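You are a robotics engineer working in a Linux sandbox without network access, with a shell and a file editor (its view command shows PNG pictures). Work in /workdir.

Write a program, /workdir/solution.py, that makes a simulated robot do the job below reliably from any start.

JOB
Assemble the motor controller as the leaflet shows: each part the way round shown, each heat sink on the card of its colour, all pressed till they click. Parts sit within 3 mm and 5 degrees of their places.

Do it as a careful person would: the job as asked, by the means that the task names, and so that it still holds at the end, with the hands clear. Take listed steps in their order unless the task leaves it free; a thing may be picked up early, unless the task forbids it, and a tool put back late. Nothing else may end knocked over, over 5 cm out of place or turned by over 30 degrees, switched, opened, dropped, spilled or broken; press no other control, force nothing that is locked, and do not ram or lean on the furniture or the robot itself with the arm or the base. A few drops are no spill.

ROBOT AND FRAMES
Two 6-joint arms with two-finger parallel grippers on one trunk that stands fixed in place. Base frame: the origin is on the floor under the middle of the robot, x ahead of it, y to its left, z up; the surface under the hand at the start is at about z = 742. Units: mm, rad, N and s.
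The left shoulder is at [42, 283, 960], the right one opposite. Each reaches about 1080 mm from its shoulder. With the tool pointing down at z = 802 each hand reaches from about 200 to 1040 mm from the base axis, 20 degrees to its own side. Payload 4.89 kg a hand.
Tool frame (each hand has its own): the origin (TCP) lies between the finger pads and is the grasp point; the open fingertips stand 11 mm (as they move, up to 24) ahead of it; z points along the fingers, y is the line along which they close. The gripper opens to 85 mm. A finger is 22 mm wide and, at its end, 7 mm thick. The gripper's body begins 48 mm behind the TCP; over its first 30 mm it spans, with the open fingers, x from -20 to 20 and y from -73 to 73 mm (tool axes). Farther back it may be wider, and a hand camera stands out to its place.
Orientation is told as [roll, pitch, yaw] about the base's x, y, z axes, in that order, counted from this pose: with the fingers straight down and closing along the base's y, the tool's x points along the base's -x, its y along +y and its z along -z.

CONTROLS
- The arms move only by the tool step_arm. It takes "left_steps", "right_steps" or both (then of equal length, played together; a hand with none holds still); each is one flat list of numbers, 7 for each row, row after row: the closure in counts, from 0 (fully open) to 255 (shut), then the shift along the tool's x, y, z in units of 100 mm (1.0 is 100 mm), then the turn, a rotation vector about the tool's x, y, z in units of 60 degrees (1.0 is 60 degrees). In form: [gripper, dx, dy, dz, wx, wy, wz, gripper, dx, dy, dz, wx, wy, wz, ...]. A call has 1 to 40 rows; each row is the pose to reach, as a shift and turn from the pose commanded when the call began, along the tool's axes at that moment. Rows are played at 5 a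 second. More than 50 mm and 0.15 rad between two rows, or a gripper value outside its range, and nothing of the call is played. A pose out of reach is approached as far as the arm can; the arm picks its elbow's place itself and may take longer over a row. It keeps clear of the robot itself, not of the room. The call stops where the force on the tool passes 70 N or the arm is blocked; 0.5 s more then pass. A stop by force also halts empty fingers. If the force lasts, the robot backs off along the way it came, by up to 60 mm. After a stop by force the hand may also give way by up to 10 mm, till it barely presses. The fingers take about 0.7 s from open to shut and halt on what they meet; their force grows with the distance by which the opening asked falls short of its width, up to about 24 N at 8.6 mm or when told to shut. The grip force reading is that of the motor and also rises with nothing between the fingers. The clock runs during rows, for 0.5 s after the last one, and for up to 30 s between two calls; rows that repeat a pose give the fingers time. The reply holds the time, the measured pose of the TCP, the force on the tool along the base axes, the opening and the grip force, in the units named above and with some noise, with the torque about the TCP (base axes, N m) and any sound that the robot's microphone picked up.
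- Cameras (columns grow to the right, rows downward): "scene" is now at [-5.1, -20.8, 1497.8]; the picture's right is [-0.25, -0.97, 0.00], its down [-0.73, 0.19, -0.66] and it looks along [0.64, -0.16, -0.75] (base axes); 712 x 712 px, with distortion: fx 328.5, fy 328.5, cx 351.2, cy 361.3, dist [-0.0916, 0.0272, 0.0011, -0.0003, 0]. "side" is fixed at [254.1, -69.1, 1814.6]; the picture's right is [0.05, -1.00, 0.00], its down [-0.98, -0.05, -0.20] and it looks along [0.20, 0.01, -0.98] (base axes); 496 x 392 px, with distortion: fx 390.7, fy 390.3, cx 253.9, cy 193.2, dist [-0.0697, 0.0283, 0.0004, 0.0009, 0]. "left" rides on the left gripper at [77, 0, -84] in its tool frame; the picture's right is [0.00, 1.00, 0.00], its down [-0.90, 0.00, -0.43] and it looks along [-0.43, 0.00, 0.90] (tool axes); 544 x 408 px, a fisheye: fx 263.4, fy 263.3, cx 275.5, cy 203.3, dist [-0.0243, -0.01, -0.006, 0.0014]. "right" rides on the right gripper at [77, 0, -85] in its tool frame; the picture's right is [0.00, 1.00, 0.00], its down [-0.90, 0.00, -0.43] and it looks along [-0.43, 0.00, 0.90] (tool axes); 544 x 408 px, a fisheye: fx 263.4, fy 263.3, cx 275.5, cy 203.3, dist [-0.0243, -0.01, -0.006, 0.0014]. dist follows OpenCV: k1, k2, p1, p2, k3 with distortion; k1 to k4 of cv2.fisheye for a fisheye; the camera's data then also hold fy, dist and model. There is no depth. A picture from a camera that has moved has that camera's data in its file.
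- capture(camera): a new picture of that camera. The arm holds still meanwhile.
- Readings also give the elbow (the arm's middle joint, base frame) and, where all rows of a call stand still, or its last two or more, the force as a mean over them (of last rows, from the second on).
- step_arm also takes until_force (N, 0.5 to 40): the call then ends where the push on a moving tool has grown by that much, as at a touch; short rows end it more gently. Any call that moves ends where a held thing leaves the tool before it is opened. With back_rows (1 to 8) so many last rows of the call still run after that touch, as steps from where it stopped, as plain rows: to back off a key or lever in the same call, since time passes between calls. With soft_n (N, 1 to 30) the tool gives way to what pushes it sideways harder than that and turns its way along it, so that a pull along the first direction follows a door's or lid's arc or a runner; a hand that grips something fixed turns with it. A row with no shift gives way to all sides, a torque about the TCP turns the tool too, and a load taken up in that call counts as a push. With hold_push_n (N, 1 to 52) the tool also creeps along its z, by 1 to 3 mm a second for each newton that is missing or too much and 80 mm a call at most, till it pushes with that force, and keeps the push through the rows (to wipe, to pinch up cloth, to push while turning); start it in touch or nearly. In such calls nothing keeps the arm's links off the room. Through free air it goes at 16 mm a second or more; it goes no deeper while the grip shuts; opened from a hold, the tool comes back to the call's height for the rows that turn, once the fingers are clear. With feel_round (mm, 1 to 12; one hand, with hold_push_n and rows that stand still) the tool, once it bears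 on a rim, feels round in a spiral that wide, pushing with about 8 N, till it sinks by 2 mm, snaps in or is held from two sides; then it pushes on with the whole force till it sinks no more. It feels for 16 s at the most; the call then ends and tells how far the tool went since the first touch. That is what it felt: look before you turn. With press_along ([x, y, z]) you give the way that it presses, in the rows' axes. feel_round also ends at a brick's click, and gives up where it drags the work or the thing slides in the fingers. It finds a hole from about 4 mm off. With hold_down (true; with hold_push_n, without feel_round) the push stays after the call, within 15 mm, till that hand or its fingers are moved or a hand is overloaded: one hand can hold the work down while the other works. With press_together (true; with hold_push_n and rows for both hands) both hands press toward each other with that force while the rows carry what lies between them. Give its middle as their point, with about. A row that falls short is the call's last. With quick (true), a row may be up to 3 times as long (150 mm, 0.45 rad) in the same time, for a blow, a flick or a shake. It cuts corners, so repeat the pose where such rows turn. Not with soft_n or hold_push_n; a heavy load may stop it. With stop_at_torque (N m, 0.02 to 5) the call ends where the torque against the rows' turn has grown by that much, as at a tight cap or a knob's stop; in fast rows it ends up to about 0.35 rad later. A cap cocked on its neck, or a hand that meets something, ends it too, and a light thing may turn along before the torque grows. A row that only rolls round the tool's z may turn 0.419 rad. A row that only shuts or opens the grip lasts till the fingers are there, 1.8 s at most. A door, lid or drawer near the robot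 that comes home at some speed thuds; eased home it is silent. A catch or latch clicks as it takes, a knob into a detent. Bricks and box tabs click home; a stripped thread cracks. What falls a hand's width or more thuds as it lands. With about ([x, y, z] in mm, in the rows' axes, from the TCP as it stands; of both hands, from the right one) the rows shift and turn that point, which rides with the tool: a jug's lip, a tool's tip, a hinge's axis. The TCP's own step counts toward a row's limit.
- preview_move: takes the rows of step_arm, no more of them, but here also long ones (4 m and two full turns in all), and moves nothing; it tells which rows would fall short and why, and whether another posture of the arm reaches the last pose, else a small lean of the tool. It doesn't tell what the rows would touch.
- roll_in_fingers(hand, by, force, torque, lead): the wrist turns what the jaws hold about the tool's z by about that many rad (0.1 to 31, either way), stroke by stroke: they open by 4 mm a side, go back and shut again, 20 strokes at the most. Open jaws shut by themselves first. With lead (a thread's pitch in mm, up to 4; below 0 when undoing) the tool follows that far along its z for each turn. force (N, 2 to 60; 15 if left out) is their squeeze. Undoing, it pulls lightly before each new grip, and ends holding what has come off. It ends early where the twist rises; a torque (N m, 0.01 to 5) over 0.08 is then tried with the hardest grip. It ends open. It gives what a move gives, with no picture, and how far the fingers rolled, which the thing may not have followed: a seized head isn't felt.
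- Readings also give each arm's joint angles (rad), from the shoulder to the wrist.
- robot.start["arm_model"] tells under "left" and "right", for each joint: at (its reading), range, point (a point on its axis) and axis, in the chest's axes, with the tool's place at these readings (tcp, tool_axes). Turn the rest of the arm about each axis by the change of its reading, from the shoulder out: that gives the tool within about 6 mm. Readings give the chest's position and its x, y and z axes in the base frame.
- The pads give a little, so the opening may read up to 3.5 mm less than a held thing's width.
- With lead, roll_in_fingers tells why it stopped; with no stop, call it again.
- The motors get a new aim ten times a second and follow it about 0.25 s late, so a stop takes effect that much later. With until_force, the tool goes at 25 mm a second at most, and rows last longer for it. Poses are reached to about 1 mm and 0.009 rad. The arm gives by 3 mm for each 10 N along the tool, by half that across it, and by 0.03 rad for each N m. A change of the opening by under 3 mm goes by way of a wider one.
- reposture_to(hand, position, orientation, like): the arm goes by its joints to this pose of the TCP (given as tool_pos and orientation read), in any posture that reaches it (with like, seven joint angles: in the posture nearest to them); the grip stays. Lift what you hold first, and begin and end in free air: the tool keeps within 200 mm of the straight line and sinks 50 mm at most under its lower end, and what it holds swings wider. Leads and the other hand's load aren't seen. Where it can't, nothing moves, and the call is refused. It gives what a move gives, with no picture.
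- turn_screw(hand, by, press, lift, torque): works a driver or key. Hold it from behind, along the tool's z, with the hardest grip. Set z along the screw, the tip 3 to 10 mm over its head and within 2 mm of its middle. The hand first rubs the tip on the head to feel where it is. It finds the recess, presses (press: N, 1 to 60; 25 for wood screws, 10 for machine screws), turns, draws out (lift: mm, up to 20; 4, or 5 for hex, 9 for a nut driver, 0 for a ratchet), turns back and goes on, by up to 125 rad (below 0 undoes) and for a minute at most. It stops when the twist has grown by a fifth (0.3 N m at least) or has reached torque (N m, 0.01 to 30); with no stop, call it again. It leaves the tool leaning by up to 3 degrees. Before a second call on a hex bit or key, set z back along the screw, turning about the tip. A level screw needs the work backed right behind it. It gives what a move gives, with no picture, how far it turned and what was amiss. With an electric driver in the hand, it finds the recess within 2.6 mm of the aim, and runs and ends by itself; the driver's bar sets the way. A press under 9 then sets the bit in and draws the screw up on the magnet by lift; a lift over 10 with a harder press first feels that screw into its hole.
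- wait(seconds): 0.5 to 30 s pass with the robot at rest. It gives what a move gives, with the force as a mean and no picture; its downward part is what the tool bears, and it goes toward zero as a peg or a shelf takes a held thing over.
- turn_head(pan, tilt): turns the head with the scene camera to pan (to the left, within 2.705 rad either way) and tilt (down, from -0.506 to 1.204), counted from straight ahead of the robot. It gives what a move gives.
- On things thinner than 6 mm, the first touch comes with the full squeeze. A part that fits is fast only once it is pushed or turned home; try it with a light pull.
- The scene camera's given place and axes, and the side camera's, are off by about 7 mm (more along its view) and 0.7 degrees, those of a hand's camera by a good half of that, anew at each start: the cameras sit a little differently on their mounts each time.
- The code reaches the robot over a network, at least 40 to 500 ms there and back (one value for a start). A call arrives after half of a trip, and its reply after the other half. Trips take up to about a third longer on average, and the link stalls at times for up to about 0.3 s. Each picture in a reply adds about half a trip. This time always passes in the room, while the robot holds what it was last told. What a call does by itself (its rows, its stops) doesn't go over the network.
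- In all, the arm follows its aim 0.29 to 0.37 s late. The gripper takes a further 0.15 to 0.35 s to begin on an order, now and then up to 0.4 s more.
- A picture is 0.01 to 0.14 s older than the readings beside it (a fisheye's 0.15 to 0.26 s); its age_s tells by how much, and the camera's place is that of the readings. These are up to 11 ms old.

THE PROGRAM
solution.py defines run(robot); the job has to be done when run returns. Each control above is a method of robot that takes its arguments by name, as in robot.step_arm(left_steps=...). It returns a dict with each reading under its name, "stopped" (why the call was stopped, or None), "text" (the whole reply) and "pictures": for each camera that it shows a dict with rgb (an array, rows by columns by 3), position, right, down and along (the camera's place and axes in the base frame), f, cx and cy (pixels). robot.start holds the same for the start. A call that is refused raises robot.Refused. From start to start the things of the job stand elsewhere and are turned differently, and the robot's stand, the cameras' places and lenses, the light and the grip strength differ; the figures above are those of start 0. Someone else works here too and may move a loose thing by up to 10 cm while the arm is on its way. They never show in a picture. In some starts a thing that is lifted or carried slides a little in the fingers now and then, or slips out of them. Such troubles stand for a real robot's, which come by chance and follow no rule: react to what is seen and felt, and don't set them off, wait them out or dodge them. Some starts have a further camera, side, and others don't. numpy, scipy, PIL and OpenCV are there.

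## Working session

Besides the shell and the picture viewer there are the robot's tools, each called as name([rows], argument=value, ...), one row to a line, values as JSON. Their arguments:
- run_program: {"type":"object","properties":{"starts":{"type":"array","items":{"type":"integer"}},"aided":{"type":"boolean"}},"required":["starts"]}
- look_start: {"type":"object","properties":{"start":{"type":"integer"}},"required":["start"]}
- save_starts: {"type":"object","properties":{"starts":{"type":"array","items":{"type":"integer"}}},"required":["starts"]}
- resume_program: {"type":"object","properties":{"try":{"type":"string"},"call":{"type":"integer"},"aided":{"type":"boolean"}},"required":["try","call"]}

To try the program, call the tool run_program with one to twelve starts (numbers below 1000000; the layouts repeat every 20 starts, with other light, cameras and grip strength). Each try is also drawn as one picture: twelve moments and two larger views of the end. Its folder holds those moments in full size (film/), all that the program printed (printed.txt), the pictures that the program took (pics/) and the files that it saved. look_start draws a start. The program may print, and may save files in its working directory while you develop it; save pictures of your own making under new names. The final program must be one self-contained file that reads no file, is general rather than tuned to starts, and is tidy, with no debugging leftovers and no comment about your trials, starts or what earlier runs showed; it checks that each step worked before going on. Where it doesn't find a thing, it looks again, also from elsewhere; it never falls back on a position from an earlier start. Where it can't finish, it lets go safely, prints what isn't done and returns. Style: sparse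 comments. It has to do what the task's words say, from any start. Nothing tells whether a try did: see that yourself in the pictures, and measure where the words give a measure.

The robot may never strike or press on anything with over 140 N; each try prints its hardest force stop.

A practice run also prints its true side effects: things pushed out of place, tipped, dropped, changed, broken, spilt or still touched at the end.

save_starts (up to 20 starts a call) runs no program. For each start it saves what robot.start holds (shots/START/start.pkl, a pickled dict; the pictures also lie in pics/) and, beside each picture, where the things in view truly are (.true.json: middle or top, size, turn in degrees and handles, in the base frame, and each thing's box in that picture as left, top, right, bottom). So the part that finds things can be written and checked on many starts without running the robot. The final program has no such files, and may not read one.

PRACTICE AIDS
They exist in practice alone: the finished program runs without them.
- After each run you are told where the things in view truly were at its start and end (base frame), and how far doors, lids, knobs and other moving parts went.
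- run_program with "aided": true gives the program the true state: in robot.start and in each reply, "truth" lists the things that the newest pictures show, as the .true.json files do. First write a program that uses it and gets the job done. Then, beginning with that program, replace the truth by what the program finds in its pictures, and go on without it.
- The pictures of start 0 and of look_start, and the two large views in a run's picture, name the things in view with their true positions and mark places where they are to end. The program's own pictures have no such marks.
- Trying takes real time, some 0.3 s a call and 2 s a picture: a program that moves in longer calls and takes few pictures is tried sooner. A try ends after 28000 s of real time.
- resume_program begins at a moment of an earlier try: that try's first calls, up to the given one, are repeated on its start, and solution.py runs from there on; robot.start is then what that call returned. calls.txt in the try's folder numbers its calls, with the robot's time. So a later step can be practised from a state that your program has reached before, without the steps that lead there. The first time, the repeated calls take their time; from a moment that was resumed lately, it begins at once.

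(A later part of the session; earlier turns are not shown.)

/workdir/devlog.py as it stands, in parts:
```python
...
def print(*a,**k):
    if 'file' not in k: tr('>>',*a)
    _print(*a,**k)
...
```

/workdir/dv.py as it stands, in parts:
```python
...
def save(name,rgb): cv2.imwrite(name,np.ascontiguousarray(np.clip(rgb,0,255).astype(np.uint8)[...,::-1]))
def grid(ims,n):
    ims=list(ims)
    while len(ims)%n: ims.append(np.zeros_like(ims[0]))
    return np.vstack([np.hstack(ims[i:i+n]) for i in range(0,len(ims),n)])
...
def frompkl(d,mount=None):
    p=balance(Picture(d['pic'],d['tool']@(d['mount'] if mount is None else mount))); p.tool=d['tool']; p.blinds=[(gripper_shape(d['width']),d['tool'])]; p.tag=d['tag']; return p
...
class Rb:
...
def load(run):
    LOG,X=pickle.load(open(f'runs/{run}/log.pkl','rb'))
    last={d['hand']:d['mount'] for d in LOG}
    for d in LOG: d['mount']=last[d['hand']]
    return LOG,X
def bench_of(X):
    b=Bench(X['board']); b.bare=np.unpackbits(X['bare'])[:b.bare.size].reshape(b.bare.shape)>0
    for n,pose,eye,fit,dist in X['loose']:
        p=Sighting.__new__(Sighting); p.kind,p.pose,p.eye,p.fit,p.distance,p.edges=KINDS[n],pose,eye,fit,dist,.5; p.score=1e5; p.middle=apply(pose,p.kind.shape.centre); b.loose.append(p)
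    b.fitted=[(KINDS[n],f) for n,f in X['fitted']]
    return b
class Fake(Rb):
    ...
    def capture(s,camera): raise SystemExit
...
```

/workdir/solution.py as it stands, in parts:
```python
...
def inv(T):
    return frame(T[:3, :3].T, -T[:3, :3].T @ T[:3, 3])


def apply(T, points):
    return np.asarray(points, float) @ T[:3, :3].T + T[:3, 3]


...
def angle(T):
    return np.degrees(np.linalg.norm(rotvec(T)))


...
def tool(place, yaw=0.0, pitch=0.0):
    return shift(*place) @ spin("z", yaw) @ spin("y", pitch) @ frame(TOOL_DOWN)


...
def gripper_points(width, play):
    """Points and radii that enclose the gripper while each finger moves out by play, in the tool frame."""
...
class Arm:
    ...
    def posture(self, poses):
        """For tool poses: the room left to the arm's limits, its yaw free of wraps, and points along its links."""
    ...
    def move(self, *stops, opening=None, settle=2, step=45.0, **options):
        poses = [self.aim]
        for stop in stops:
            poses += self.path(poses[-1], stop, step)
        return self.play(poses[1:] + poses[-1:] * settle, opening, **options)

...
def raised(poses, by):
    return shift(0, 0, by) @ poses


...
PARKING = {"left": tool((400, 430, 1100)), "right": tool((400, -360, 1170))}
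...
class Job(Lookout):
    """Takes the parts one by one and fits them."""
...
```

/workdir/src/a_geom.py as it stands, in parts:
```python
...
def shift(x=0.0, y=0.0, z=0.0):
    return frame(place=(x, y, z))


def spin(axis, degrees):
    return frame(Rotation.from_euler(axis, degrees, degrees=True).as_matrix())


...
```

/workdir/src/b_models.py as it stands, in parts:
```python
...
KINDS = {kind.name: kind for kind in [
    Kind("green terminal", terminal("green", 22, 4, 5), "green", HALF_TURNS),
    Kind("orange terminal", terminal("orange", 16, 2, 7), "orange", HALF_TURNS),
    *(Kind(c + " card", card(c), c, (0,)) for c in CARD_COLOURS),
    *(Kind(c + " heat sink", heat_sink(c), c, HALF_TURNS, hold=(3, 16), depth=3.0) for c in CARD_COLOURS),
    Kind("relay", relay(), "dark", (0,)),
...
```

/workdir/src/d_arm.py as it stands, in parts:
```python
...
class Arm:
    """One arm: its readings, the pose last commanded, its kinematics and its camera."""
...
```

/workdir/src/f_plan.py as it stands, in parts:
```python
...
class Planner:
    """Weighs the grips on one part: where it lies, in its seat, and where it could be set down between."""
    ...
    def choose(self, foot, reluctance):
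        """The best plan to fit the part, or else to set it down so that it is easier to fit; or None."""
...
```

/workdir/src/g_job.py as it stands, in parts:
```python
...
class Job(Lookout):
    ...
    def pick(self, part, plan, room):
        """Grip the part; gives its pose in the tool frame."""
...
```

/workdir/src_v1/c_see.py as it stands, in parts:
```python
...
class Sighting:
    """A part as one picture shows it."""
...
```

```bash
cd /workdir; cat devlog.py dv.py tv.sh t23.py t21.py; ls runs | tail -30; ls shots
```

```text
import resource, pickle, time, traceback, sys
np.set_printoptions(precision=1,suppress=True,linewidth=200)
CAP=2300; LOG=[]; TAG=['']; EV=[]; JOB=[]; OUT=open('trace.txt','w'); NOW=[0]; NC=[0]
def tr(*a): print('%4.0f #%d'%(NOW[0],NC[0]),*a,file=OUT,flush=True)
_print=print
def print(*a,**k):
    if 'file' not in k: tr('>>',*a)
    _print(*a,**k)
def short(t):
    t=str(t or '').split('hand): ')[-1].split('; the commanded')[0]
    return 'touch' if 'changed by as much' in t else t[:90]
class Spy:
    def __init__(s,r): s.r=r; s.start=r.start; s.Refused=r.Refused
    def __getattr__(s,n):
        def f(**k):
            if NOW[0]>CAP: raise RuntimeError('dev cap')
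            NC[0]+=1; rep=getattr(s.r,n)(**k); NOW[0]=rep.get('time',NOW[0])
            if n=='capture':
                d=rep['pictures'][k['camera']]
                if not JOB[0].bench: return rep
                arm=JOB[0].right if k['camera']=='right' else JOB[0].left
                st=[f.name for f in traceback.extract_stack() if f.name not in('g','look','explore','picture','f')]; tg=st[-1]
                LOG.append(dict(tag=tg,part=TAG[0],hand=k['camera'],pic={a:b for a,b in d.items() if a!='truth'},tool=arm.pose,width=arm.width,mount=arm.mount,truth=rep.get('truth'),call=NC[0],board=JOB[0].bench.board,fitted=[(kk.name,f) for kk,f in JOB[0].bench.fitted]))
                tr('pic',len(LOG)-1,tg,k['camera'],rep.get('heard') or '',[a for a in rep if len(LOG)==1] or '')
            elif n=='step_arm':
                h='left' if 'left_steps' in k else 'right'; o=' '.join('%s=%s'%(a[:4],b) for a,b in k.items() if 'steps' not in a and a!='press_along')
                if o or rep.get('stopped') or rep.get('heard'):
                    tr('  ',o,np.array(rep[h+'_tool_pos']),'F',np.array(rep[h+'_wrist_force']),'w',rep[h+'_width'],rep.get('heard') or '',short(rep.get('stopped')),[v for a,v in rep.items() if 'first touch' in a] or '')
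            return rep
        return f
def wrapm(cls,name,before=None,after=None):
    f=getattr(cls,name)
    def g(*a,**k):
        if before: before(*a,**k)
        r=f(*a,**k)
        if after: after(r,*a,**k)
        return r
    setattr(cls,name,g)
def lean(T): return np.degrees(np.arccos(np.clip(-T[2,2],-1,1)))
def six(T): return np.r_[T[:3,3],np.degrees(rotvec(T))]
def _fit(job,kind,foot): TAG[0]=kind.name; tr('=====',kind.name,foot,'cpu %.0f'%time.process_time(),resource.getrusage(0).ru_maxrss>>10)
wrapm(Job,'fit',_fit,lambda *a: dump())
wrapm(Job,'plan_for',None,lambda r,job,part,*a: tr('plan',part.middle,'fit %.2f e %.2f d %.0f up %.2f yaw %.0f'%(part.fit,part.edges,part.distance,part.pose[2,2],heading(part.pose)),r[0] and '%s %s sc %.2f w %.0f lean %.0f/%.0f tip %s'%(r[0].arm.side,'direct' if r[0].direct else 'table %s'%r[0].goal[:2,3],r[0].score,r[0].width,lean(r[0].pick),lean(r[0].goal@inv(part.pose)@r[0].pick),apply(inv(part.pose)@r[0].pick,[0,0,fingertip(r[0].width)]))))
def _cg(r,job,pic,kind,held,*a):
    LOG[-1].update(held0=held,held=r if isinstance(r,np.ndarray) else None)
    if isinstance(r,np.ndarray): tr('  grip moved',apply(r,kind.shape.centre)-apply(held,kind.shape.centre),np.degrees(rotvec(r@inv(held))),'q %.2f'%job.quality)
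wrapm(Job,'check_grip',None,_cg)
wrapm(Job,'search',None,lambda r,job,names,*a: len(names)>1 and tr('loose',[(p.kind.name,*map(int,p.middle[:2]),round(float(p.fit),2)) for p in job.bench.loose]))
_cal=calibrate
def calibrate(*a):
    r=_cal(*a); tr('cal',len(a[0]),six(r[0]),six(inv(CAMERA_MOUNT)@r[1]),'q %.2f'%r[2]); return r
def _reach(r,arm,pose): tr('  reach',pose[:3,3],'err',arm.pose[:3,3]-pose[:3,3],np.degrees(rotvec(arm.pose@inv(pose))))
wrapm(Arm,'reach',None,_reach)
wrapm(Job,'__init__',None,lambda r,job,*a: JOB.append(job))
def dump():
    b=JOB[0].bench
    pickle.dump((LOG,b and dict(board=b.board,bare=np.packbits(b.bare),loose=[(p.kind.name,p.pose,p.eye,p.fit,p.distance) for p in b.loose],fitted=[(k.name,f) for k,f in b.fitted])),open('log.pkl','wb'))
wrapm(Job,'insert',None,lambda r,job,*a: tr('  board q %.2f'%job.board_quality))
wrapm(Job,'suspects',None,lambda r,job,kind,*a: tr('suspects',kind.name,r))
wrapm(Stray,'__init__',None,lambda r,p,views,near: (tr('stray',near,p.middle,p.pose[2,:3],'fit %.2f'%p.fit),LOG[-1].update(stray=p.pose)))
wrapm(Planner,'clear_away',None,lambda r,pl: tr('clear_away',r and '%s sc %.2f w %.0f lean %.0f tilt %.0f at %s to %s up %s'%(r.arm.side,r.score,r.width,lean(r.pick),angle(r.grips.square),r.pick[:3,3],r.goal[:2,3],r.goal[2,:3])))
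wrapm(Job,'pick',None,lambda r,job,part,plan,*a: tr('  picked w',plan.arm.width))
_ti=Trouble.__init__
def _tinit(s,m): print('TROUBLE',m[:100]) if 'right way round' not in m else None; _ti(s,m)
Trouble.__init__=_tinit
_run=run
def run(robot):
    try: _run(Spy(robot))
    except Exception: tr(traceback.format_exc()); _print(traceback.format_exc()[-700:])
    finally: tr('end cpu %.0f'%time.process_time()); dump()
import glob,pickle,sys,json,time
import numpy as np, cv2
np.set_printoptions(precision=2,suppress=True,linewidth=200)
for f in sorted(glob.glob('/workdir/src/[a-y]_*.py')): exec(compile(open(f).read(),f,'exec'))
def save(name,rgb): cv2.imwrite(name,np.ascontiguousarray(np.clip(rgb,0,255).astype(np.uint8)[...,::-1]))
def grid(ims,n):
    ims=list(ims)
    while len(ims)%n: ims.append(np.zeros_like(ims[0]))
    return np.vstack([np.hstack(ims[i:i+n]) for i in range(0,len(ims),n)])
def reading(r,h): return frame(Rotation.from_euler('xyz',r[h+'_orientation']).as_matrix()@TOOL_DOWN,r[h+'_tool_pos'])
MOUNT=frame(Rotation.from_matrix(np.array([[0,1,0],[-.9026,0,-.4305],[-.4305,0,.9026]]).T).as_matrix(),[77,0,-85])
X0={'right':np.array([1.533,-3.507,5.814,-6.691e-3,-3.24e-3,-2.363e-3]),'left':np.array([-1.496,-0.52,1.836,3.219e-3,-0.553e-3,2.236e-3])}
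def logpic(d,X=X0):
    h=d['hand']; return Picture(d['pic'],reading(d['last'],h)@MOUNT@twist(X[h]))
def overlay(pic,shape,pose,half=30,n=400,P=None,ground=None,up=None):
    P=apply(pose,shape.centre) if P is None else P
    d=unit(P-pic.eye); up=-pic.pose[:3,1]*-1 if up is None else up
    ex=unit(np.cross(d,up)); ey=np.cross(d,ex); s=2*half/n
    j,i=np.meshgrid(np.arange(n)-(n-1)/2,np.arange(n)-(n-1)/2)
    im=np.clip(pic.sample(pic.project(P+s*(j[...,None]*ex+i[...,None]*ey))),0,255).astype(np.uint8).copy()
    if shape is not None:
        q=apply(pose,shape.outline(pic,pose,ground)[0])-pic.eye
        q=q/(q@d)[:,None]*np.linalg.norm(P-pic.eye)
        for a,b in zip(q@ex/s+(n-1)/2,q@ey/s+(n-1)/2): cv2.circle(im,(int(a*16),int(b*16)),14,(255,0,255) if im[int(np.clip(b,0,n-1)),int(np.clip(a,0,n-1)),1]>120 else (255,255,0),-1,cv2.LINE_AA,4)
    return im
NM={'green terminal block':'green terminal','orange terminal block':'orange terminal','black relay':'relay','processor module':'processor'}
def nm(n): return NM.get(n,n.replace(' driver','').replace(' blade',''))
def frompkl(d,mount=None):
    p=balance(Picture(d['pic'],d['tool']@(d['mount'] if mount is None else mount))); p.tool=d['tool']; p.blinds=[(gripper_shape(d['width']),d['tool'])]; p.tag=d['tag']; return p
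import resource
def rss(): return resource.getrusage(resource.RUSAGE_SELF).ru_maxrss//1024
class Rb:
    def __init__(s,n): s.start=pickle.load(open(f'shots/{n%20}/start.pkl','rb'))
def load(run):
    LOG,X=pickle.load(open(f'runs/{run}/log.pkl','rb'))
    last={d['hand']:d['mount'] for d in LOG}
    for d in LOG: d['mount']=last[d['hand']]
    return LOG,X
def bench_of(X):
    b=Bench(X['board']); b.bare=np.unpackbits(X['bare'])[:b.bare.size].reshape(b.bare.shape)>0
    for n,pose,eye,fit,dist in X['loose']:
        p=Sighting.__new__(Sighting); p.kind,p.pose,p.eye,p.fit,p.distance,p.edges=KINDS[n],pose,eye,fit,dist,.5; p.score=1e5; p.middle=apply(pose,p.kind.shape.centre); b.loose.append(p)
    b.fitted=[(KINDS[n],f) for n,f in X['fitted']]
    return b
class Fake(Rb):
    class Refused(Exception): pass
    def __init__(s,n,verbose=True):
        Rb.__init__(s,n); s.rep={k:v for k,v in s.start.items() if k!='pictures'}; s.T={h:reading(s.start,h) for h in ('left','right')}; s.verbose=verbose
    def step_arm(s,**k):
        h='left' if 'left_steps' in k else 'right'; r=np.reshape(k[h+'_steps'],(-1,7))[-1]
        T=s.T[h]=s.T[h]@twist(np.r_[r[1:4]*100,r[4:]*np.radians(60)])
        s.rep[h+'_tool_pos']=T[:3,3]; s.rep[h+'_orientation']=Rotation.from_matrix(T[:3,:3]@TOOL_DOWN).as_euler('xyz'); s.rep[h+'_width']=85.1-r[0]/3
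        if s.verbose: print(h,len(k[h+'_steps'])//7,T[:3,3],np.degrees(s.rep[h+'_orientation']),rss())
        return dict(s.rep)
    def capture(s,camera): raise SystemExit
    def put(s,arm,T): s.T[arm.side]=arm.aim=arm.pose=T
# tv.sh run from-pattern lines
grep -v "  reach\|unti=5.*[^h]$" runs/$1/trace.txt | grep -A${3:-30} -m1 "$2" | sed 's/  */ /g; s/it sank and bears again, or is held from two sides/sank/' | cut -c1-${4:-170}
from dv import *
LOG,X=load('014_start4'); k=KINDS['yellow fuse']; ims=[]
pose=shift(496.5,10,742.1)@spin('z',46)@k.rests[0]
for i in (95,96,102,118,188,193):
    d=LOG[i]; p=frompkl(d); b=Bench(X['board']); b.mark_bare(p)
    s=try_rest(p,k,k.rests[0],apply(pose,k.shape.centre),742.1); s2=s.sharpened(p); print(i,d['width'],s.middle,'fit %.2f share %.2f -> %.2f e %.2f'%(s.fit,s.share,s2.fit,s2.edges),s.distance,[t['centre'] for t in d['truth'] if 'yellow' in t['name']])
    ims.append(np.vstack([cv2.resize(p.rgb,(400,300)),overlay(p,k.shape,s2.pose,40,400)]))
save('v.png',grid(ims,3))
import re,glob,sys,numpy as np,collections
np.set_printoptions(precision=1,suppress=True,linewidth=200)
D=collections.defaultdict(list)
num=lambda s:np.array(list(map(float,re.findall(r'-?\d+\.?\d*',s))))
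for f in sorted(glob.glob('runs/%s_*/trace.txt'%sys.argv[1])):
    L=open(f).read().split('\n')
    for i,l in enumerate(L):
        if '=====' in l: kind=re.sub('red |purple |blue |yellow ','',l.split('===== ')[1].split(' (')[0])
        if 'unti=4' in l:
            p=num(re.findall(r'\[.*?\]',l)[0]); n=L[i+1]; r=dict(first='snap' in l,p=p)
            if 'hold=14' in n:
                a=re.findall(r'\[.*?\]',n); r['d']=num(a[0])-p; r['feel']='feel' in n; r['F']=num(a[1])
            r['pop']=any(' pop' in x for x in L[i:i+4]); r['ph']=any('unti=6' in x for x in L[i:i+7]); r['h20']=any('hold=20' in x for x in L[i:i+3])
            D[kind].append(r)
for k,R in D.items():
    fe=[r['d'] for r in R if r.get('feel')]; nf=[r['F'] for r in R if r.get('feel')==False]
    print('%-16s n %d first %d feel %d h20 %d pop %d presshome %d'%(k,len(R),sum(r['first'] for r in R),len(fe),sum(r['h20'] for r in R),sum(r['pop'] for r in R),sum(r['ph'] for r in R)),'sank',np.mean(fe,0) if fe else '',np.std(fe,0) if fe else '','F',np.mean(nf,0) if nf else '',np.std(nf,0) if nf else '')
007_start0
008_start0
009_start0
010_start1
010_start10
010_start19
010_start6
011_start1
011_start10
012_start0
012_start1
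012_start10
013_start1
013_start13
013_start15
013_start19
013_start2
013_start3
013_start4
013_start5
014_start15
014_start19
014_start2
014_start3
014_start4
014_start6
014_start7
014_start8
015_start15
015_start6
0
1
10
11
12
13
14
15
16
17
18
19
2
3
4
5
6
7
8
9
```

```bash
cd /workdir; cat probe.py; sh tv.sh 014_start4 "===== yellow" 40 200
```

```text
np.set_printoptions(precision=1,suppress=True,linewidth=200)
def run(robot):
    job=Job(robot); arm=job.right
    for x,yaw,pitch,y0 in ((640,0,0,-380),(850,0,0,-400),(420,0,0,-360),(320,315,30,-340),(640,90,20,-450)):
        T=tool((x,y0,1000 if x==850 else 930),yaw,pitch); arm.move(tool((x,-300,1000),yaw,pitch),T)
        for k in range(60):
            T=shift(0,-4,0)@T; ok=arm.move(T,settle=1)
            if not ok or abs(arm.pose[1,3]-T[1,3])>2.5: break
        L=arm.posture(arm.pose[None])[2][0]
        print(x,yaw,pitch,k,arm.stopped,arm.pose[:3,3],T[1,3],'links y',L[:,1],'outer',L[7])
        if x==640 and yaw==0:
            robot.turn_head(pan=-.7,tilt=.5); robot.capture(camera='scene')
        arm.move(shift(0,60,0)@arm.aim)
1064 #443 ===== yellow fuse (98, -12, 2.6) cpu 289 477
1064 #443 plan [ 660.9 -505.9 744.1] fit 0.95 e 0.50 d 355 up 0.05 yaw 45 right table [486. 10.5] sc 1.44 w 18 lean 23/23 tip [-0. 0.8 17.7]
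1073 #446 pic 94 approach right 
1073 #446 plan [ 661.5 -506. 744.1] fit 0.96 e 0.67 d 186 up 0.06 yaw 36 right table [488.8 17.2] sc 1.60 w 18 lean 18/18 tip [-0. 0.1 16.8]
1088 #451 picked w 18.3
1096 #455 unti=2 [495.9 11. 768.6] F [ 0.9 -1. 0.9] w 18.3 touch 
1103 #460 pic 95 look_about right 
1103 #460 plan [496.5 10. 744.1] fit 0.92 e 0.88 d 190 up 0.05 yaw 46 right direct sc 0.44 w 18 lean 62/25 tip [-0. 6.3 9.7]
1111 #463 pic 96 approach right 
1111 #463 >> TROUBLE the yellow fuse is not where it was seen
1118 #466 pic 97 search right 
1122 #468 pic 98 search right 
1125 #470 pic 99 search right 
1129 #472 pic 100 search right 
1135 #474 pic 101 search right 
1135 #474 plan [496.4 10.1 744.1] fit 0.82 e 0.50 d 288 up 0.05 yaw 45 right direct sc 0.44 w 18 lean 62/25 tip [-0. 6.3 9.7]
1145 #477 pic 102 approach right 
1145 #477 >> TROUBLE the yellow fuse is not where it was seen
1154 #480 pic 103 search right 
1160 #482 pic 104 search right 
1163 #484 pic 105 search right 
1168 #486 pic 106 search right 
1171 #488 pic 107 search right 
1177 #490 pic 108 search right 
1177 #490 clear_away None
1177 #490 plan [714.2 285.6 744.1] fit 0.78 e 0.50 d 350 up 0.05 yaw 85 None
1189 #492 pic 109 <genexpr> right 
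1189 #492 >> TROUBLE no room to grip the yellow fuse
1189 #492 plan [717.6 277. 744.1] fit 0.73 e 0.50 d 227 up 0.05 yaw -171 right table [418.8 -42.8] sc 1.46 w 18 lean 23/23 tip [-0. 0.8 17.7]
1201 #494 pic 110 approach right 
1201 #494 >> TROUBLE the yellow fuse is not where it was seen
1218 #497 pic 111 search right 
1232 #500 pic 112 search right 
1246 #503 pic 113 search right 
1250 #505 pic 114 search right 
1264 #508 pic 115 search right 
1278 #511 pic 116 search right 
1278 #511 plan [497.4 10.1 744.1] fit 0.82 e 0.50 d 332 up 0.05 yaw 45 right direct sc 0.43 w 18 lean 62/25 tip [0. 6.3 9.7]
1284 #513 pic 117 look_about right 
1284 #513 plan [497.4 10.2 744.1] fit 0.84 e 0.81 d 239 up 0.06 yaw 45 right direct sc 0.43 w 18 lean 62/25 tip [-0. 6.3 9.7]
1291 #515 pic 118 look_about right 
```

```bash
cd /workdir; cat > probe2.py <<'E'

np.set_printoptions(precision=1,suppress=True,linewidth=200)
def run(robot):
    job=Job(robot); arm=job.right
    pts,rad=gripper_points(26,0)
    for yaw,pitch in ((0,40),(0,50),(0,56),(0,62),(0,68),(0,75),(180,-62),(180,-70),(180,-78),(0,-56),(0,-62),(0,-70),(180,56),(180,62),(180,70)):
        T=tool((500,0,860),yaw,pitch)
        r,_,L=arm.posture(T[None])
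        if r[0]<0: print(yaw,pitch,'no reach',r); continue
        arm.move(tool((500,0,900),yaw,0),T,opening=26)
        low=(apply(T,pts)[:,2]-rad).min()-742
        arm.move(raised(T,-low+25)); arm.move(raised(T,-low-8),until_force=3,step=3,settle=0)
        z=apply(arm.pose,pts)[:,2]-rad-742
        print(yaw,pitch,'tcp z %.1f'%(arm.pose[2,3]-742),'model low %.1f'%z.min(),pts[z.argmin()],'cam z %.1f'%(apply(arm.pose,[77,0,-85])[2]-742),'links',arm.posture(arm.pose[None])[2][0,:7,2]-742,str(arm.stopped)[:30])
        if (yaw,pitch) in((0,62),(180,62)): robot.capture(camera='scene')
        arm.move(raised(arm.aim,100))
E
cat src/[a-y]_*.py probe2.py > solution.py
```

```text
(no output)
```

run_program(starts=[4], aided=true)

```text
start 4: the program ran to its end; ended at 125 s after 60 calls; force stops 0; side effects: none; picture: runs/016_start4/film.png
truly, at the start (base frame, mm): red driver card middle [634.0, 11.0, 750.0], turned -123.0 degrees; red heat sink middle [426.0, 117.0, 750.0], turned 114.0 degrees; purple driver card middle [808.0, 68.0, 750.0], turned 95.0 degrees; purple heat sink middle [658.0, 137.0, 750.0], turned -43.0 degrees; blue driver card middle [818.0, -73.0, 750.0], turned -155.0 degrees; blue heat sink middle [423.0, -61.0, 750.0], turned 7.0 degrees; green terminal block middle [466.0, -348.0, 752.0], turned 11.0 degrees; green terminal block middle [549.0, -276.0, 752.0], turned 137.0 degrees; green terminal block middle [811.0, -474.0, 752.0], turned -100.0 degrees; orange terminal block middle [658.0, -339.0, 752.0], turned 151.0 degrees; black relay middle [454.0, -112.0, 756.0], turned -168.0 degrees; black relay middle [599.0, -360.0, 756.0], turned 71.0 degrees; black relay middle [612.0, -443.0, 756.0],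 turned 131.0 degrees; red blade fuse middle [822.0, -136.0, 744.0], turned -76.0 degrees; yellow blade fuse middle [662.0, -506.0, 744.0], turned 38.0 degrees; processor module middle [591.0, 215.0, 749.0], turned -129.0 degrees
truly, at the end (base frame, mm): red driver card middle [634.0, 11.0, 750.0], turned -123.0 degrees; red heat sink middle [426.0, 117.0, 750.0], turned 114.0 degrees; purple driver card middle [808.0, 68.0, 750.0], turned 95.0 degrees; purple heat sink middle [658.0, 137.0, 750.0], turned -43.0 degrees; blue driver card middle [818.0, -73.0, 750.0], turned -155.0 degrees; blue heat sink middle [423.0, -61.0, 750.0], turned 7.0 degrees; green terminal block middle [466.0, -348.0, 752.0], turned 11.0 degrees; green terminal block middle [549.0, -276.0, 752.0], turned 137.0 degrees; green terminal block middle [811.0, -474.0, 752.0], turned -100.0 degrees; orange terminal block middle [658.0, -339.0, 752.0], turned 151.0 degrees; black relay middle [454.0, -112.0, 756.0], turned -168.0 degrees; black relay middle [599.0, -360.0, 756.0], turned 71.0 degrees; black relay middle [612.0, -443.0, 756.0], turned 131.0 degrees; red blade fuse middle [822.0, -136.0, 744.0], turned -76.0 degrees; yellow blade fuse middle [662.0, -506.0, 744.0], turned 38.0 degrees; processor module middle [591.0, 215.0, 749.0], turned -129.0 degrees
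0 40 tcp z 150.3 model low 125.9 [-6.  20.5 23.8] cam z 244.2 links [291.2 340.8 390.4 410.3 401.3 403.5 401.3] None
0 50 tcp z 153.1 model low 128.6 [ -6.  -20.5  23.8] cam z 248.3 links [293.6 343.1 392.6 412.3 405.  407.5 405. ] None
0 56 tcp z 152.0 model low 127.7 [-6.  20.5 23.8] cam z 245.1 links [293.1 342.8 392.5 412.3 402.4 404.4 402.4] None
0 62 tcp z 152.5 model low 128.1 [ -6.  -20.5  23.8] cam z 247.7 links [293.  342.5 392.  411.8 404.5 407.  404.5] None
0 68 tcp z 153.0 model low 128.6 [ -6.  -20.5  23.8] cam z 247.4 links [293.8 343.3 392.9 412.7 404.3 406.5 404.3] None
0 75 tcp z 154.0 model low 129.6 [-6.  20.5 23.8] cam z 248.5 links [294.7 344.3 393.9 413.7 405.5 407.8 405.5] None
180 -62 tcp z 153.6 model low 129.2 [ 6.  20.5 23.8] cam z 227.1 links [294.2 343.7 393.3 413.1 405.3 407.7 405.3] None
180 -70 no reach [-5.9]
180 -78 no reach [-15.5]
0 -56 tcp z 32.6 model low -8.1 [ 80.   0. -90.] cam z 16.6 links [112.3 140.3 168.4 179.6  96.   81.5  96. ] None
0 -62 tcp z 44.5 model low -8.6 [ 80.   0. -90.] cam z 16.7 links [111.4 135.  158.6 168.   79.   63.1  79. ] None
0 -70 tcp z 72.9 model low 4.0 [ 80.   0. -90.] cam z 30.1 links [122.1 139.4 156.7 163.7  68.7  51.1  68.7] stopped in row 11 (right hand)
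180 56 tcp z 22.5 model low 2.0 [-10.3 -20.5  21.3] cam z 133.9 links [101.8 129.8 157.7 168.9  84.9  70.3  84.9] stopped in row 11 (right hand)
180 62 tcp z 47.7 model low 28.5 [-10.3  20.5  21.3] cam z 155.4 links [113.9 137.2 160.5 169.8  80.5  64.5  80.5] stopped in row 7 (right hand):
180 70 tcp z 87.9 model low 70.9 [-10.3  20.5  21.3] cam z 188.9 links [135.5 152.2 169.  175.7  80.1  62.3  80.1] stopped in row 7 (right hand):
```

```bash
cd /workdir; ls runs/016_start4 runs/016_start4/pics runs/016_start4/film; tail -30 runs/016_start4/calls.txt | cut -c1-250; sh tv.sh 014_start4 "pic 118" 60 200 | grep -B3 "finger met" | head -30
```

```text
runs/016_start4:
calls.txt
film
film.png
pics
printed.txt
solution.py

runs/016_start4/film:
00_0s.png
01_11s.png
02_23s.png
03_26s.png
04_37s.png
05_59s.png
06_72s.png
07_88s.png
08_102s.png
09_109s.png
10_119s.png
11_125s.png

runs/016_start4/pics:
000_left.json
000_left.png
000_right.json
000_right.png
000_scene.json
000_scene.png
000_side.json
000_side.png
024_scene.json
024_scene.png
070_scene.json
070_scene.png
31 40.2 s step_arm
32 46.8 s step_arm
33 47.7 s step_arm
34 48.9 s step_arm
35 50.6 s step_arm
36 58.9 s step_arm
37 60.5 s step_arm
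38 63.6 s step_arm
39 65.3 s step_arm
40 70.2 s step_arm
41 71.6 s step_arm
42 74.7 s step_arm
43 76.5 s step_arm
44 81.8 s step_arm
45 83.1 s step_arm
46 85.8 s step_arm
47 87.6 s step_arm
48 96.3 s step_arm
49 97.9 s step_arm
50 100.7 s step_arm
51 102.4 s step_arm
52 107.3 s step_arm
53 108.9 s step_arm
54 111.5 s step_arm
55 111.5 s capture
56 113.3 s step_arm
57 118.7 s step_arm
58 120.7 s step_arm
59 123.5 s step_arm
60 125.2 s step_arm
```

View /workdir/runs/016_start4/film.png

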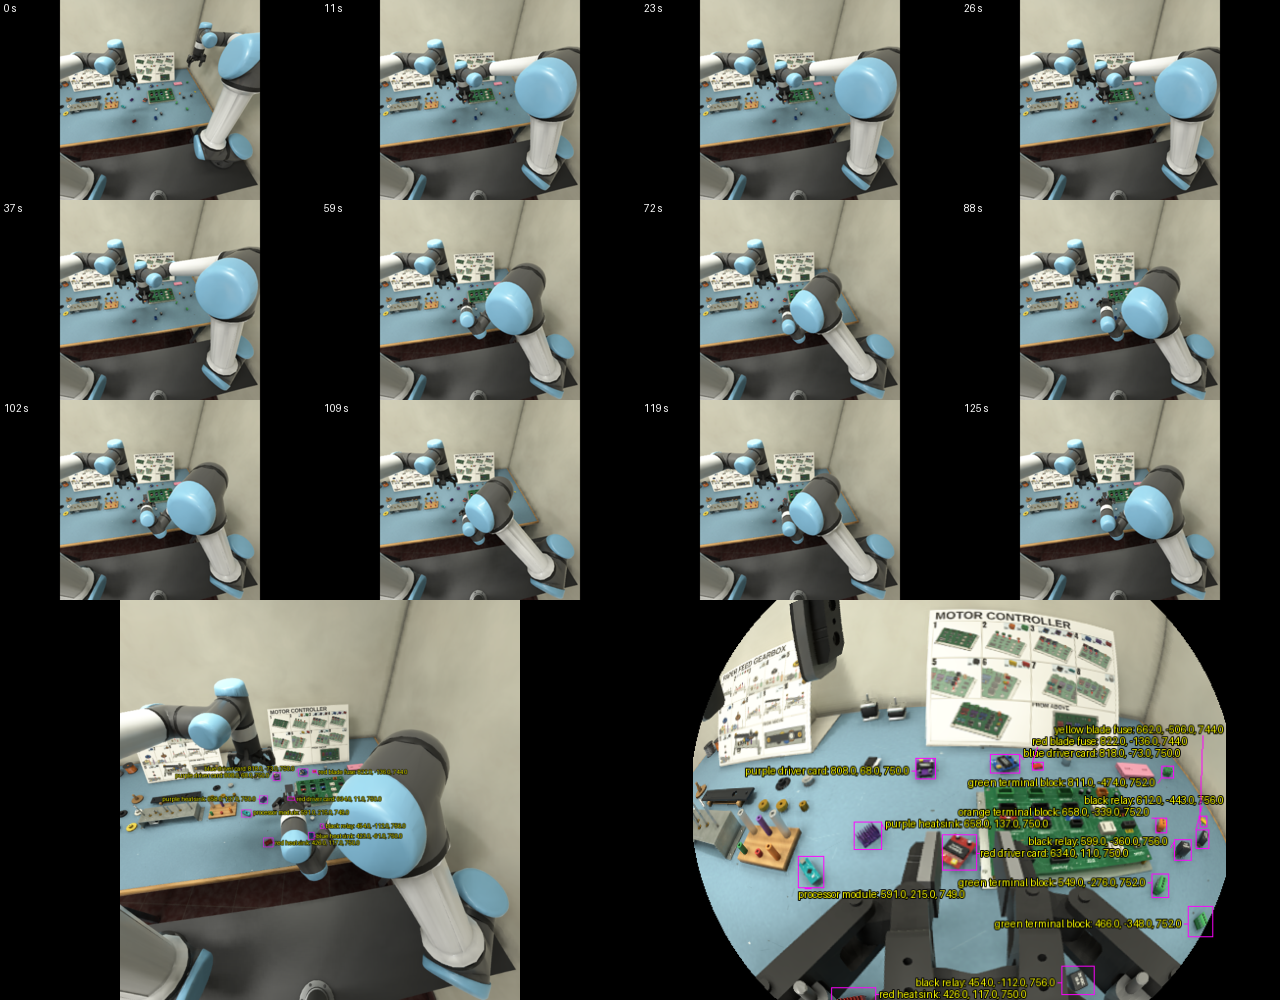

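```bash
cd /workdir; grep -B4 "finger met" runs/014_start4/trace.txt | head -16 | cut -c1-200; cat > t24.py <<'E'
from dv import *
LOG,X=load('014_start4'); b=bench_of(X); k=KINDS['yellow fuse']
rb=Rb(4); arm=Arm(rb,'right',[]); arm.calibrated=True
b.loose=[]
p=Sighting.__new__(Sighting); p.kind=k; p.pose=shift(496.5,10,742.1)@spin('z',46)@k.rests[0]; p.eye=np.array([450,0,950.]); p.fit=.9; p.middle=apply(p.pose,k.shape.centre)
pl=Planner(b,p,[arm]).choose((98,-12,2.6),.8)
print(pl.pick, pl.direct)
r,_,L=arm.posture(pl.pick[None]); print(r,L[0]-[0,0,742])
print(np.flatnonzero(b.bare.sum(1)>12)[0]*2+b.corner[0])
for j in range(7): print(j,rb.start['arm_model']['right']['point'][j],rb.start['arm_model']['right']['axis'][j])
print(arm.link,arm.hand,arm.offset)
E
python t24.py
```

```text
1784 #666 pic 187 look_about right  
1784 #666 plan [496.1  10.1 744.1] fit 0.96 e 0.79 d 225 up 0.06 yaw 45 right direct sc 0.43 w 18 lean 62/25 tip [-0.   6.3  9.7]
1796 #669   reach [511.2  -5.  798. ] err [-0.4  0.3  0.3] [-0.2 -0.1  0.2]
1798 #670    unti=5 [511.3  -4.6 770.8] F [-0.5  0.9  1. ] w 30.5  touch 
1799 #671 >> TROUBLE a finger met something over the yellow fuse
--
1805 #675 pic 188 approach right  
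1805 #675 plan [496.6   9.4 744.2] fit 0.70 e 0.87 d 200 up 0.05 yaw 44 right direct sc 0.45 w 18 lean 62/25 tip [-0.   6.3  9.7]
1814 #679   reach [511.5  -5.8 798. ] err [ 0.1 -0.2  0.4] [0.3 0.1 0.2]
1816 #680    unti=5 [511.2  -4.9 771.5] F [ 0.   0.4 -0.8] w 31.0  touch 
1818 #681 >> TROUBLE a finger met something over the yellow fuse
--
1898 #693 pic 192 approach right  
1898 #693 plan [496.7   9.8 744.2] fit 0.68 e 0.98 d 201 up 0.05 yaw 44 right direct sc 0.45 w 18 lean 62/25 tip [0.  6.3 9.7]
1908 #697   reach [511.4  -5.6 797.9] err [0.3 0.1 0.1] [-0.1  0.1  0.1]
1910 #698    unti=5 [512.1  -5.4 770.7] F [0.8 0.5 0.2] w 31.1  touch 
[[ -0.34   0.69  -0.63 511.83]
 [  0.33   0.72   0.61  -4.8 ]
 [  0.88  -0.    -0.47 761.98]
 [  0.     0.     0.     1.  ]] True
[100.8] [[ 601.89  -91.78   86.97]
 [ 633.61 -122.4   110.56]
 [ 665.32 -153.03  134.15]
 [ 678.   -165.28  143.59]
 [ 597.64 -167.56  206.27]
 [ 584.1  -170.47  220.7 ]
 [ 628.49 -311.25  206.27]
 [ 624.3  -291.69  206.27]
 [ 586.34 -300.93  250.25]
 [ 548.39 -310.16  294.23]
 [ 497.78 -322.47  352.86]
 [ 434.53 -337.86  426.16]
 [ 371.27 -353.26  499.46]]
313.0
0 [60.0, -420.0, 0.0] [0.0, 0.0, 1.0]
1 [91.1, -285.5, 0.0] [0.2252, 0.9743, 0.0]
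2 [91.1, -285.5, 0.0] [0.0, 0.0, 0.0]
3 [179.0, -440.3, 407.5] [0.2252, 0.9743, 0.0]
4 [553.0, -526.7, 327.6] [-0.2252, -0.9743, 0.0]
5 [581.6, -403.0, 327.6] [-0.9743, 0.2252, 0.0]
6 [679.0, -425.5, 227.6] [0.0, 0.0, -1.0]
99.96381999999998 242.00000000000003 [  0.   138.05 138.05   7.02   7.07 134.03 134.04]
```

```bash
cd /workdir; cat > t25.py <<'E'
from dv import *
LOG,X=load('014_start4')
print([(n,p[:3,3],round(f,2)) for n,p,e,f,d in X['loose']], X['board'][:3,3])
ims=[frompkl(LOG[i]).rgb for i in (95,187,188,192)]
save('v.png',grid(ims,2))
E
python t25.py; ls runs/014_start4/film
```

```text
[('knob', array([510.74, -78.08, 742.18]), np.float64(0.88)), ('knob', array([ 831.01, -200.28,  742.18]), np.float64(0.95)), ('processor', array([590.46, 213.62, 742.08]), np.float64(0.86)), ('display', array([825.89, 173.74, 742.08]), np.float64(0.89)), ('display', array([783.55, 374.42, 742.08]), np.float64(0.8)), ('yellow fuse', array([704.05, 386.46, 743.62]), np.float64(0.67)), ('yellow fuse', array([724.  , 333.69, 743.62]), np.float64(0.5)), ('yellow fuse', array([724.91, 289.48, 743.62]), np.float64(0.72)), ('knob', array([777.64, 302.5 , 742.18]), np.float64(0.57)), ('yellow fuse', array([490.15,  16.51, 743.63]), np.float64(0.62))] [ 664.75 -150.24  763.68]
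00_0s.png
01_65s.png
02_142s.png
03_203s.png
04_313s.png
05_440s.png
06_677s.png
07_940s.png
08_1171s.png
09_1384s.png
10_1719s.png
11_1960s.png
```

View /workdir/v.png

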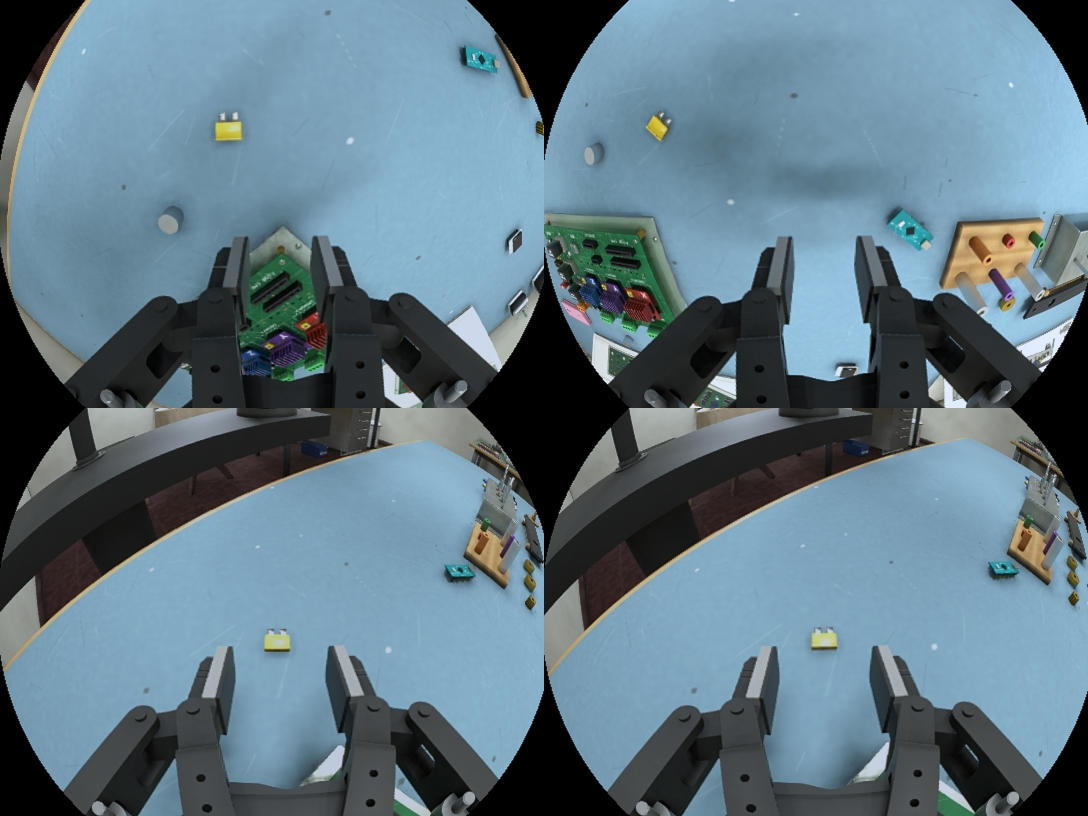

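```bash
cd /workdir; cat > probe2.py <<'E'

np.set_printoptions(precision=1,suppress=True,linewidth=200)
def run(robot):
    job=Job(robot); arm=job.right
    job.left.move(PARKING['left'])
    pts,rad=gripper_points(26,0)
    for place,yaw,pitch,roll in [((400,180),0,p,r) for p,r in((62,0),(72,0),(78,0),(84,0),(89,0),(84,25),(84,-25),(72,25),(72,45))]+[((500,0),180,56,0),((500,0),180,62,0),((560,0),180,62,0)]:
        T=tool((*place,860),yaw-20*(yaw==0),pitch)@spin('z',roll)
        if place==(400,180): T[:2,3]=(400,-300); T=tool((350,-230,860),70,pitch)@spin('z',roll)
        r,_,L=arm.posture(T[None])
        if r[0]<0: print(yaw,pitch,'no reach',r); continue
        arm.move(raised(T,40),T,opening=26)
        low=(apply(T,pts)[:,2]-rad).min()-742
        arm.move(raised(T,-low+45)); s0=arm.stopped; arm.move(raised(T,-low-12),until_force=3,step=3,settle=0)
        z=apply(arm.pose,pts)[:,2]-rad-742
        print(yaw,pitch,roll,'tcp',arm.pose[:3,3]-[0,0,742],'model low %.1f'%z.min(),pts[z.argmin()],'ang %.1f'%angle(inv(arm.pose)@T),'links',arm.posture(arm.pose[None])[2][0,:8,2]-742,s0,str(arm.stopped)[:150])
        if (pitch,roll) in((89,0),(62,0)): robot.capture(camera='scene')
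        arm.move(raised(arm.aim,100))
E
cat src/[a-y]_*.py probe2.py > solution.py; cat > t26.py <<'E'
from dv import *
for n in range(20):
    t=json.load(open(f'shots/{n}/pics/000_scene.true.json')) if 0 else None
    f=glob.glob(f'shots/{n}/pics/*.true.json'); S={}
    for g in f:
        J=json.load(open(g)); J=J if isinstance(J,list) else J.get('things',J)
        for t in J:
            c=t.get('centre') or t.get('middle')
            if c: S[tuple(c)]=t['name']
    P=np.array(list(S)); 
    print(n,len(P),P[:,0].min(),[(S[tuple(p)][:8],int(p[0]),int(p[1])) for p in P if p[0]<470])
E
python t26.py
```

```text
0 16 377.0 [('red driv', 466, 174), ('red heat', 421, -173), ('blue dri', 377, -42), ('green te', 445, -81), ('black re', 447, -243)]
1 16 411.0 [('red driv', 420, 2), ('blue dri', 436, -110), ('green te', 447, -267), ('orange t', 440, -339), ('black re', 411, -474)]
2 16 401.0 [('red heat', 454, 64), ('green te', 434, -194), ('black re', 401, -365)]
3 16 280.0 [('purple d', 431, -90), ('purple h', 417, -30), ('blue dri', 356, 95), ('green te', 381, -203), ('black re', 280, -278), ('black re', 421, -300), ('black re', 362, -115)]
4 16 423.0 [('red heat', 426, 117), ('blue hea', 423, -61), ('green te', 466, -348), ('black re', 454, -112)]
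5 16 364.0 [('purple d', 422, -88), ('purple h', 427, -206), ('green te', 467, -21), ('green te', 402, -332), ('yellow b', 364, -223)]
6 16 365.0 [('blue hea', 394, -156), ('green te', 365, -332), ('black re', 444, -321)]
7 16 375.0 [('purple h', 375, -16), ('green te', 455, -239), ('black re', 433, -345)]
8 16 374.0 [('purple h', 374, -29), ('green te', 421, -68)]
9 16 468.0 [('orange t', 468, -289)]
10 16 382.0 [('green te', 453, -225), ('orange t', 382, -70), ('black re', 399, -258)]
11 16 347.0 [('purple h', 442, -50), ('blue dri', 347, -134), ('green te', 450, -152), ('orange t', 409, -236), ('black re', 452, -278), ('red blad', 394, -179)]
12 16 440.0 [('purple h', 463, -127), ('black re', 440, -310)]
13 16 340.0 [('red driv', 340, -11), ('orange t', 380, -253), ('black re', 428, -278)]
14 16 468.0 [('purple d', 468, -197)]
15 16 446.0 [('red heat', 446, -142)]
16 16 403.0 [('blue dri', 403, -119), ('green te', 443, -440)]
17 16 369.0 [('purple d', 369, -109), ('black re', 440, -206), ('processo', 441, -42)]
18 16 396.0 [('red blad', 396, -295)]
19 16 509.0 []
```

```bash
cd /workdir; sed -i 's/T=tool((350,-230,860),70,pitch)/T=tool((400,-200,860),80,pitch)/; s/((500,0),180,56,0),((500,0),180,62,0),((560,0),180,62,0)/((460,-20),180,56,0),((460,-20),180,62,0)/' probe2.py; cat src/[a-y]_*.py probe2.py > solution.py
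```

```text
(no output)
```

run_program(starts=[19], aided=true)

```text
start 19: the program ran to its end; ended at 112 s after 48 calls; force stops 0; side effects: none; picture: runs/017_start19/film.png
truly, at the start (base frame, mm): red driver card middle [831.0, 89.0, 750.0], turned 123.0 degrees; red heat sink middle [912.0, -148.0, 750.0], turned -127.0 degrees; purple driver card middle [603.0, -194.0, 750.0], turned 161.0 degrees; purple heat sink middle [786.0, 198.0, 750.0], turned 79.0 degrees; blue driver card middle [940.0, 47.0, 750.0], turned -168.0 degrees; blue heat sink middle [899.0, -83.0, 750.0], turned -140.0 degrees; green terminal block middle [781.0, -334.0, 752.0], turned -133.0 degrees; green terminal block middle [819.0, -394.0, 752.0], turned -50.0 degrees; green terminal block middle [776.0, -454.0, 752.0], turned -134.0 degrees; orange terminal block middle [509.0, -228.0, 752.0], turned -90.0 degrees; black relay middle [594.0, -135.0, 756.0], turned -43.0 degrees; black relay middle [904.0, -283.0, 756.0], turned -38.0 degrees; black relay middle [624.0, -418.0, 756.0], turned -143.0 degrees; red blade fuse middle [579.0, -311.0, 744.0], turned -5.0 degrees; yellow blade fuse middle [637.0, -324.0, 744.0], turned 61.0 degrees; processor module middle [905.0, -210.0, 749.0], turned 150.0 degrees
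truly, at the end (base frame, mm): red driver card middle [831.0, 89.0, 750.0], turned 123.0 degrees; red heat sink middle [912.0, -148.0, 750.0], turned -127.0 degrees; purple driver card middle [603.0, -194.0, 750.0], turned 161.0 degrees; purple heat sink middle [786.0, 198.0, 750.0], turned 79.0 degrees; blue driver card middle [940.0, 47.0, 750.0], turned -168.0 degrees; blue heat sink middle [899.0, -83.0, 750.0], turned -140.0 degrees; green terminal block middle [781.0, -334.0, 752.0], turned -133.0 degrees; green terminal block middle [819.0, -394.0, 752.0], turned -50.0 degrees; green terminal block middle [776.0, -454.0, 752.0], turned -134.0 degrees; orange terminal block middle [509.0, -228.0, 752.0], turned -90.0 degrees; black relay middle [594.0, -135.0, 756.0], turned -43.0 degrees; black relay middle [904.0, -283.0, 756.0], turned -38.0 degrees; black relay middle [624.0, -418.0, 756.0], turned -143.0 degrees; red blade fuse middle [579.0, -311.0, 744.0], turned -5.0 degrees; yellow blade fuse middle [637.0, -324.0, 744.0], turned 61.0 degrees; processor module middle [905.0, -210.0, 749.0], turned 150.0 degrees
 the commanded pose now lies on the row's line, as far along as 
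0 72 0 tcp [ 400.5 -200.6   24.8] model low 8.3 [-10.3 -20.5  21.3] ang 0.4 links [ 69.4  85.2 100.9 107.2 191.9 210.1 191.9 191.9] None stopped in row 15 (right hand): the force on the tool changed by as much as was asked; the commanded pose now lies on the row's line, as far along as 
0 78 0 tcp [ 399.8 -199.9   34.8] model low 12.6 [-32.   0. -84.] ang 0.2 links [ 63.8  74.   84.3  88.3 180.4 199.7 180.4 180.4] None stopped in row 13 (right hand): the force on the tool changed by as much as was asked; the commanded pose now lies on the row's line, as far along as 
0 84 0 tcp [ 399.6 -199.8   43.8] model low 12.9 [-32.   0. -84.] ang 0.2 links [ 58.9  64.3  69.6  71.7 168.6 188.4 168.6 168.6] None stopped in row 13 (right hand): the force on the tool changed by as much as was asked; the commanded pose now lies on the row's line, as far along as 
0 89 0 tcp [ 400.3 -200.6   51.4] model low 13.0 [-32.   0. -84.] ang 0.1 links [ 54.1  55.   55.9  56.3 156.  176.  156.  156. ] None stopped in row 14 (right hand): the force on the tool changed by as much as was asked; the commanded pose now lies on the row's line, as far along as 
0 84 25 tcp [ 399.7 -199.4   45.9] model low 7.2 [-15.  62. -58.] ang 0.1 links [ 60.5  65.6  70.7  72.8 169.8 189.6 169.8 169.8] None stopped in row 16 (right hand): the force on the tool changed by as much as was asked; the commanded pose now lies on the row's line, as far along as 
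0 84 -25 tcp [ 399.6 -199.3   43.6] model low 5.0 [-15. -62. -58.] ang 0.4 links [ 58.7  64.   69.3  71.4 168.3 188.1 168.3 168.3] None stopped in row 16 (right hand): the force on the tool changed by as much as was asked; the commanded pose now lies on the row's line, as far along as 
0 72 25 tcp [ 400.4 -201.1   26.4] model low -1.4 [-15.   40.  -20.2] ang 0.2 links [ 70.3  85.8 101.3 107.4 192.4 210.7 192.4 192.4] None stopped in row 19 (right hand): the force on the tool changed by as much as was asked; the commanded pose now lies on the row's line, as far along as 
0 72 45 tcp [ 400.7 -199.9   26.9] model low -12.3 [-15.  62. -58.] ang 0.3 links [ 70.3  85.6 100.9 107.  192.4 210.7 192.4 192.4] None None
180 56 0 tcp [459.8 -19.7  30.9] model low 10.3 [-10.3 -20.5  21.3] ang 0.4 links [110.6 138.6 166.7 177.9  95.5  81.2  95.5  95.5] None None
180 62 0 tcp [461.4 -18.5  67.5] model low 48.4 [-10.3  20.5  21.3] ang 0.1 links [134.2 157.7 181.1 190.5 102.4  86.6 102.4 102.4] None None
```

```bash
cd /workdir; python t23.py
```

```text
95 30.3 [496.5   10.   744.17] fit 0.92 share 1.00 -> 0.92 e 0.88 189.6328085081594 [[497.0, 10.0, 744.0]]
96 44.9 [497.06   9.44 744.17] fit 0.38 share 1.00 -> 0.41 e 0.96 199.34529645406207 [[497.0, 10.0, 744.0]]
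102 45.1 [496.5   10.   744.17] fit 0.61 share 1.00 -> 0.62 e 0.93 189.95489804213383 [[497.0, 10.0, 744.0]]
118 30.5 [496.5   10.   744.17] fit 0.68 share 1.00 -> 0.68 e 0.76 244.8774890267925 [[497.0, 10.0, 744.0]]
188 45.2 [496.57   8.96 744.17] fit 0.70 share 1.00 -> 0.71 e 0.87 199.44209313556854 [[497.0, 10.0, 744.0]]
193 45.1 [496.5   10.   744.17] fit 0.72 share 1.00 -> 0.71 e 0.83 200.41518611429714 [[497.0, 10.0, 744.0]]
```

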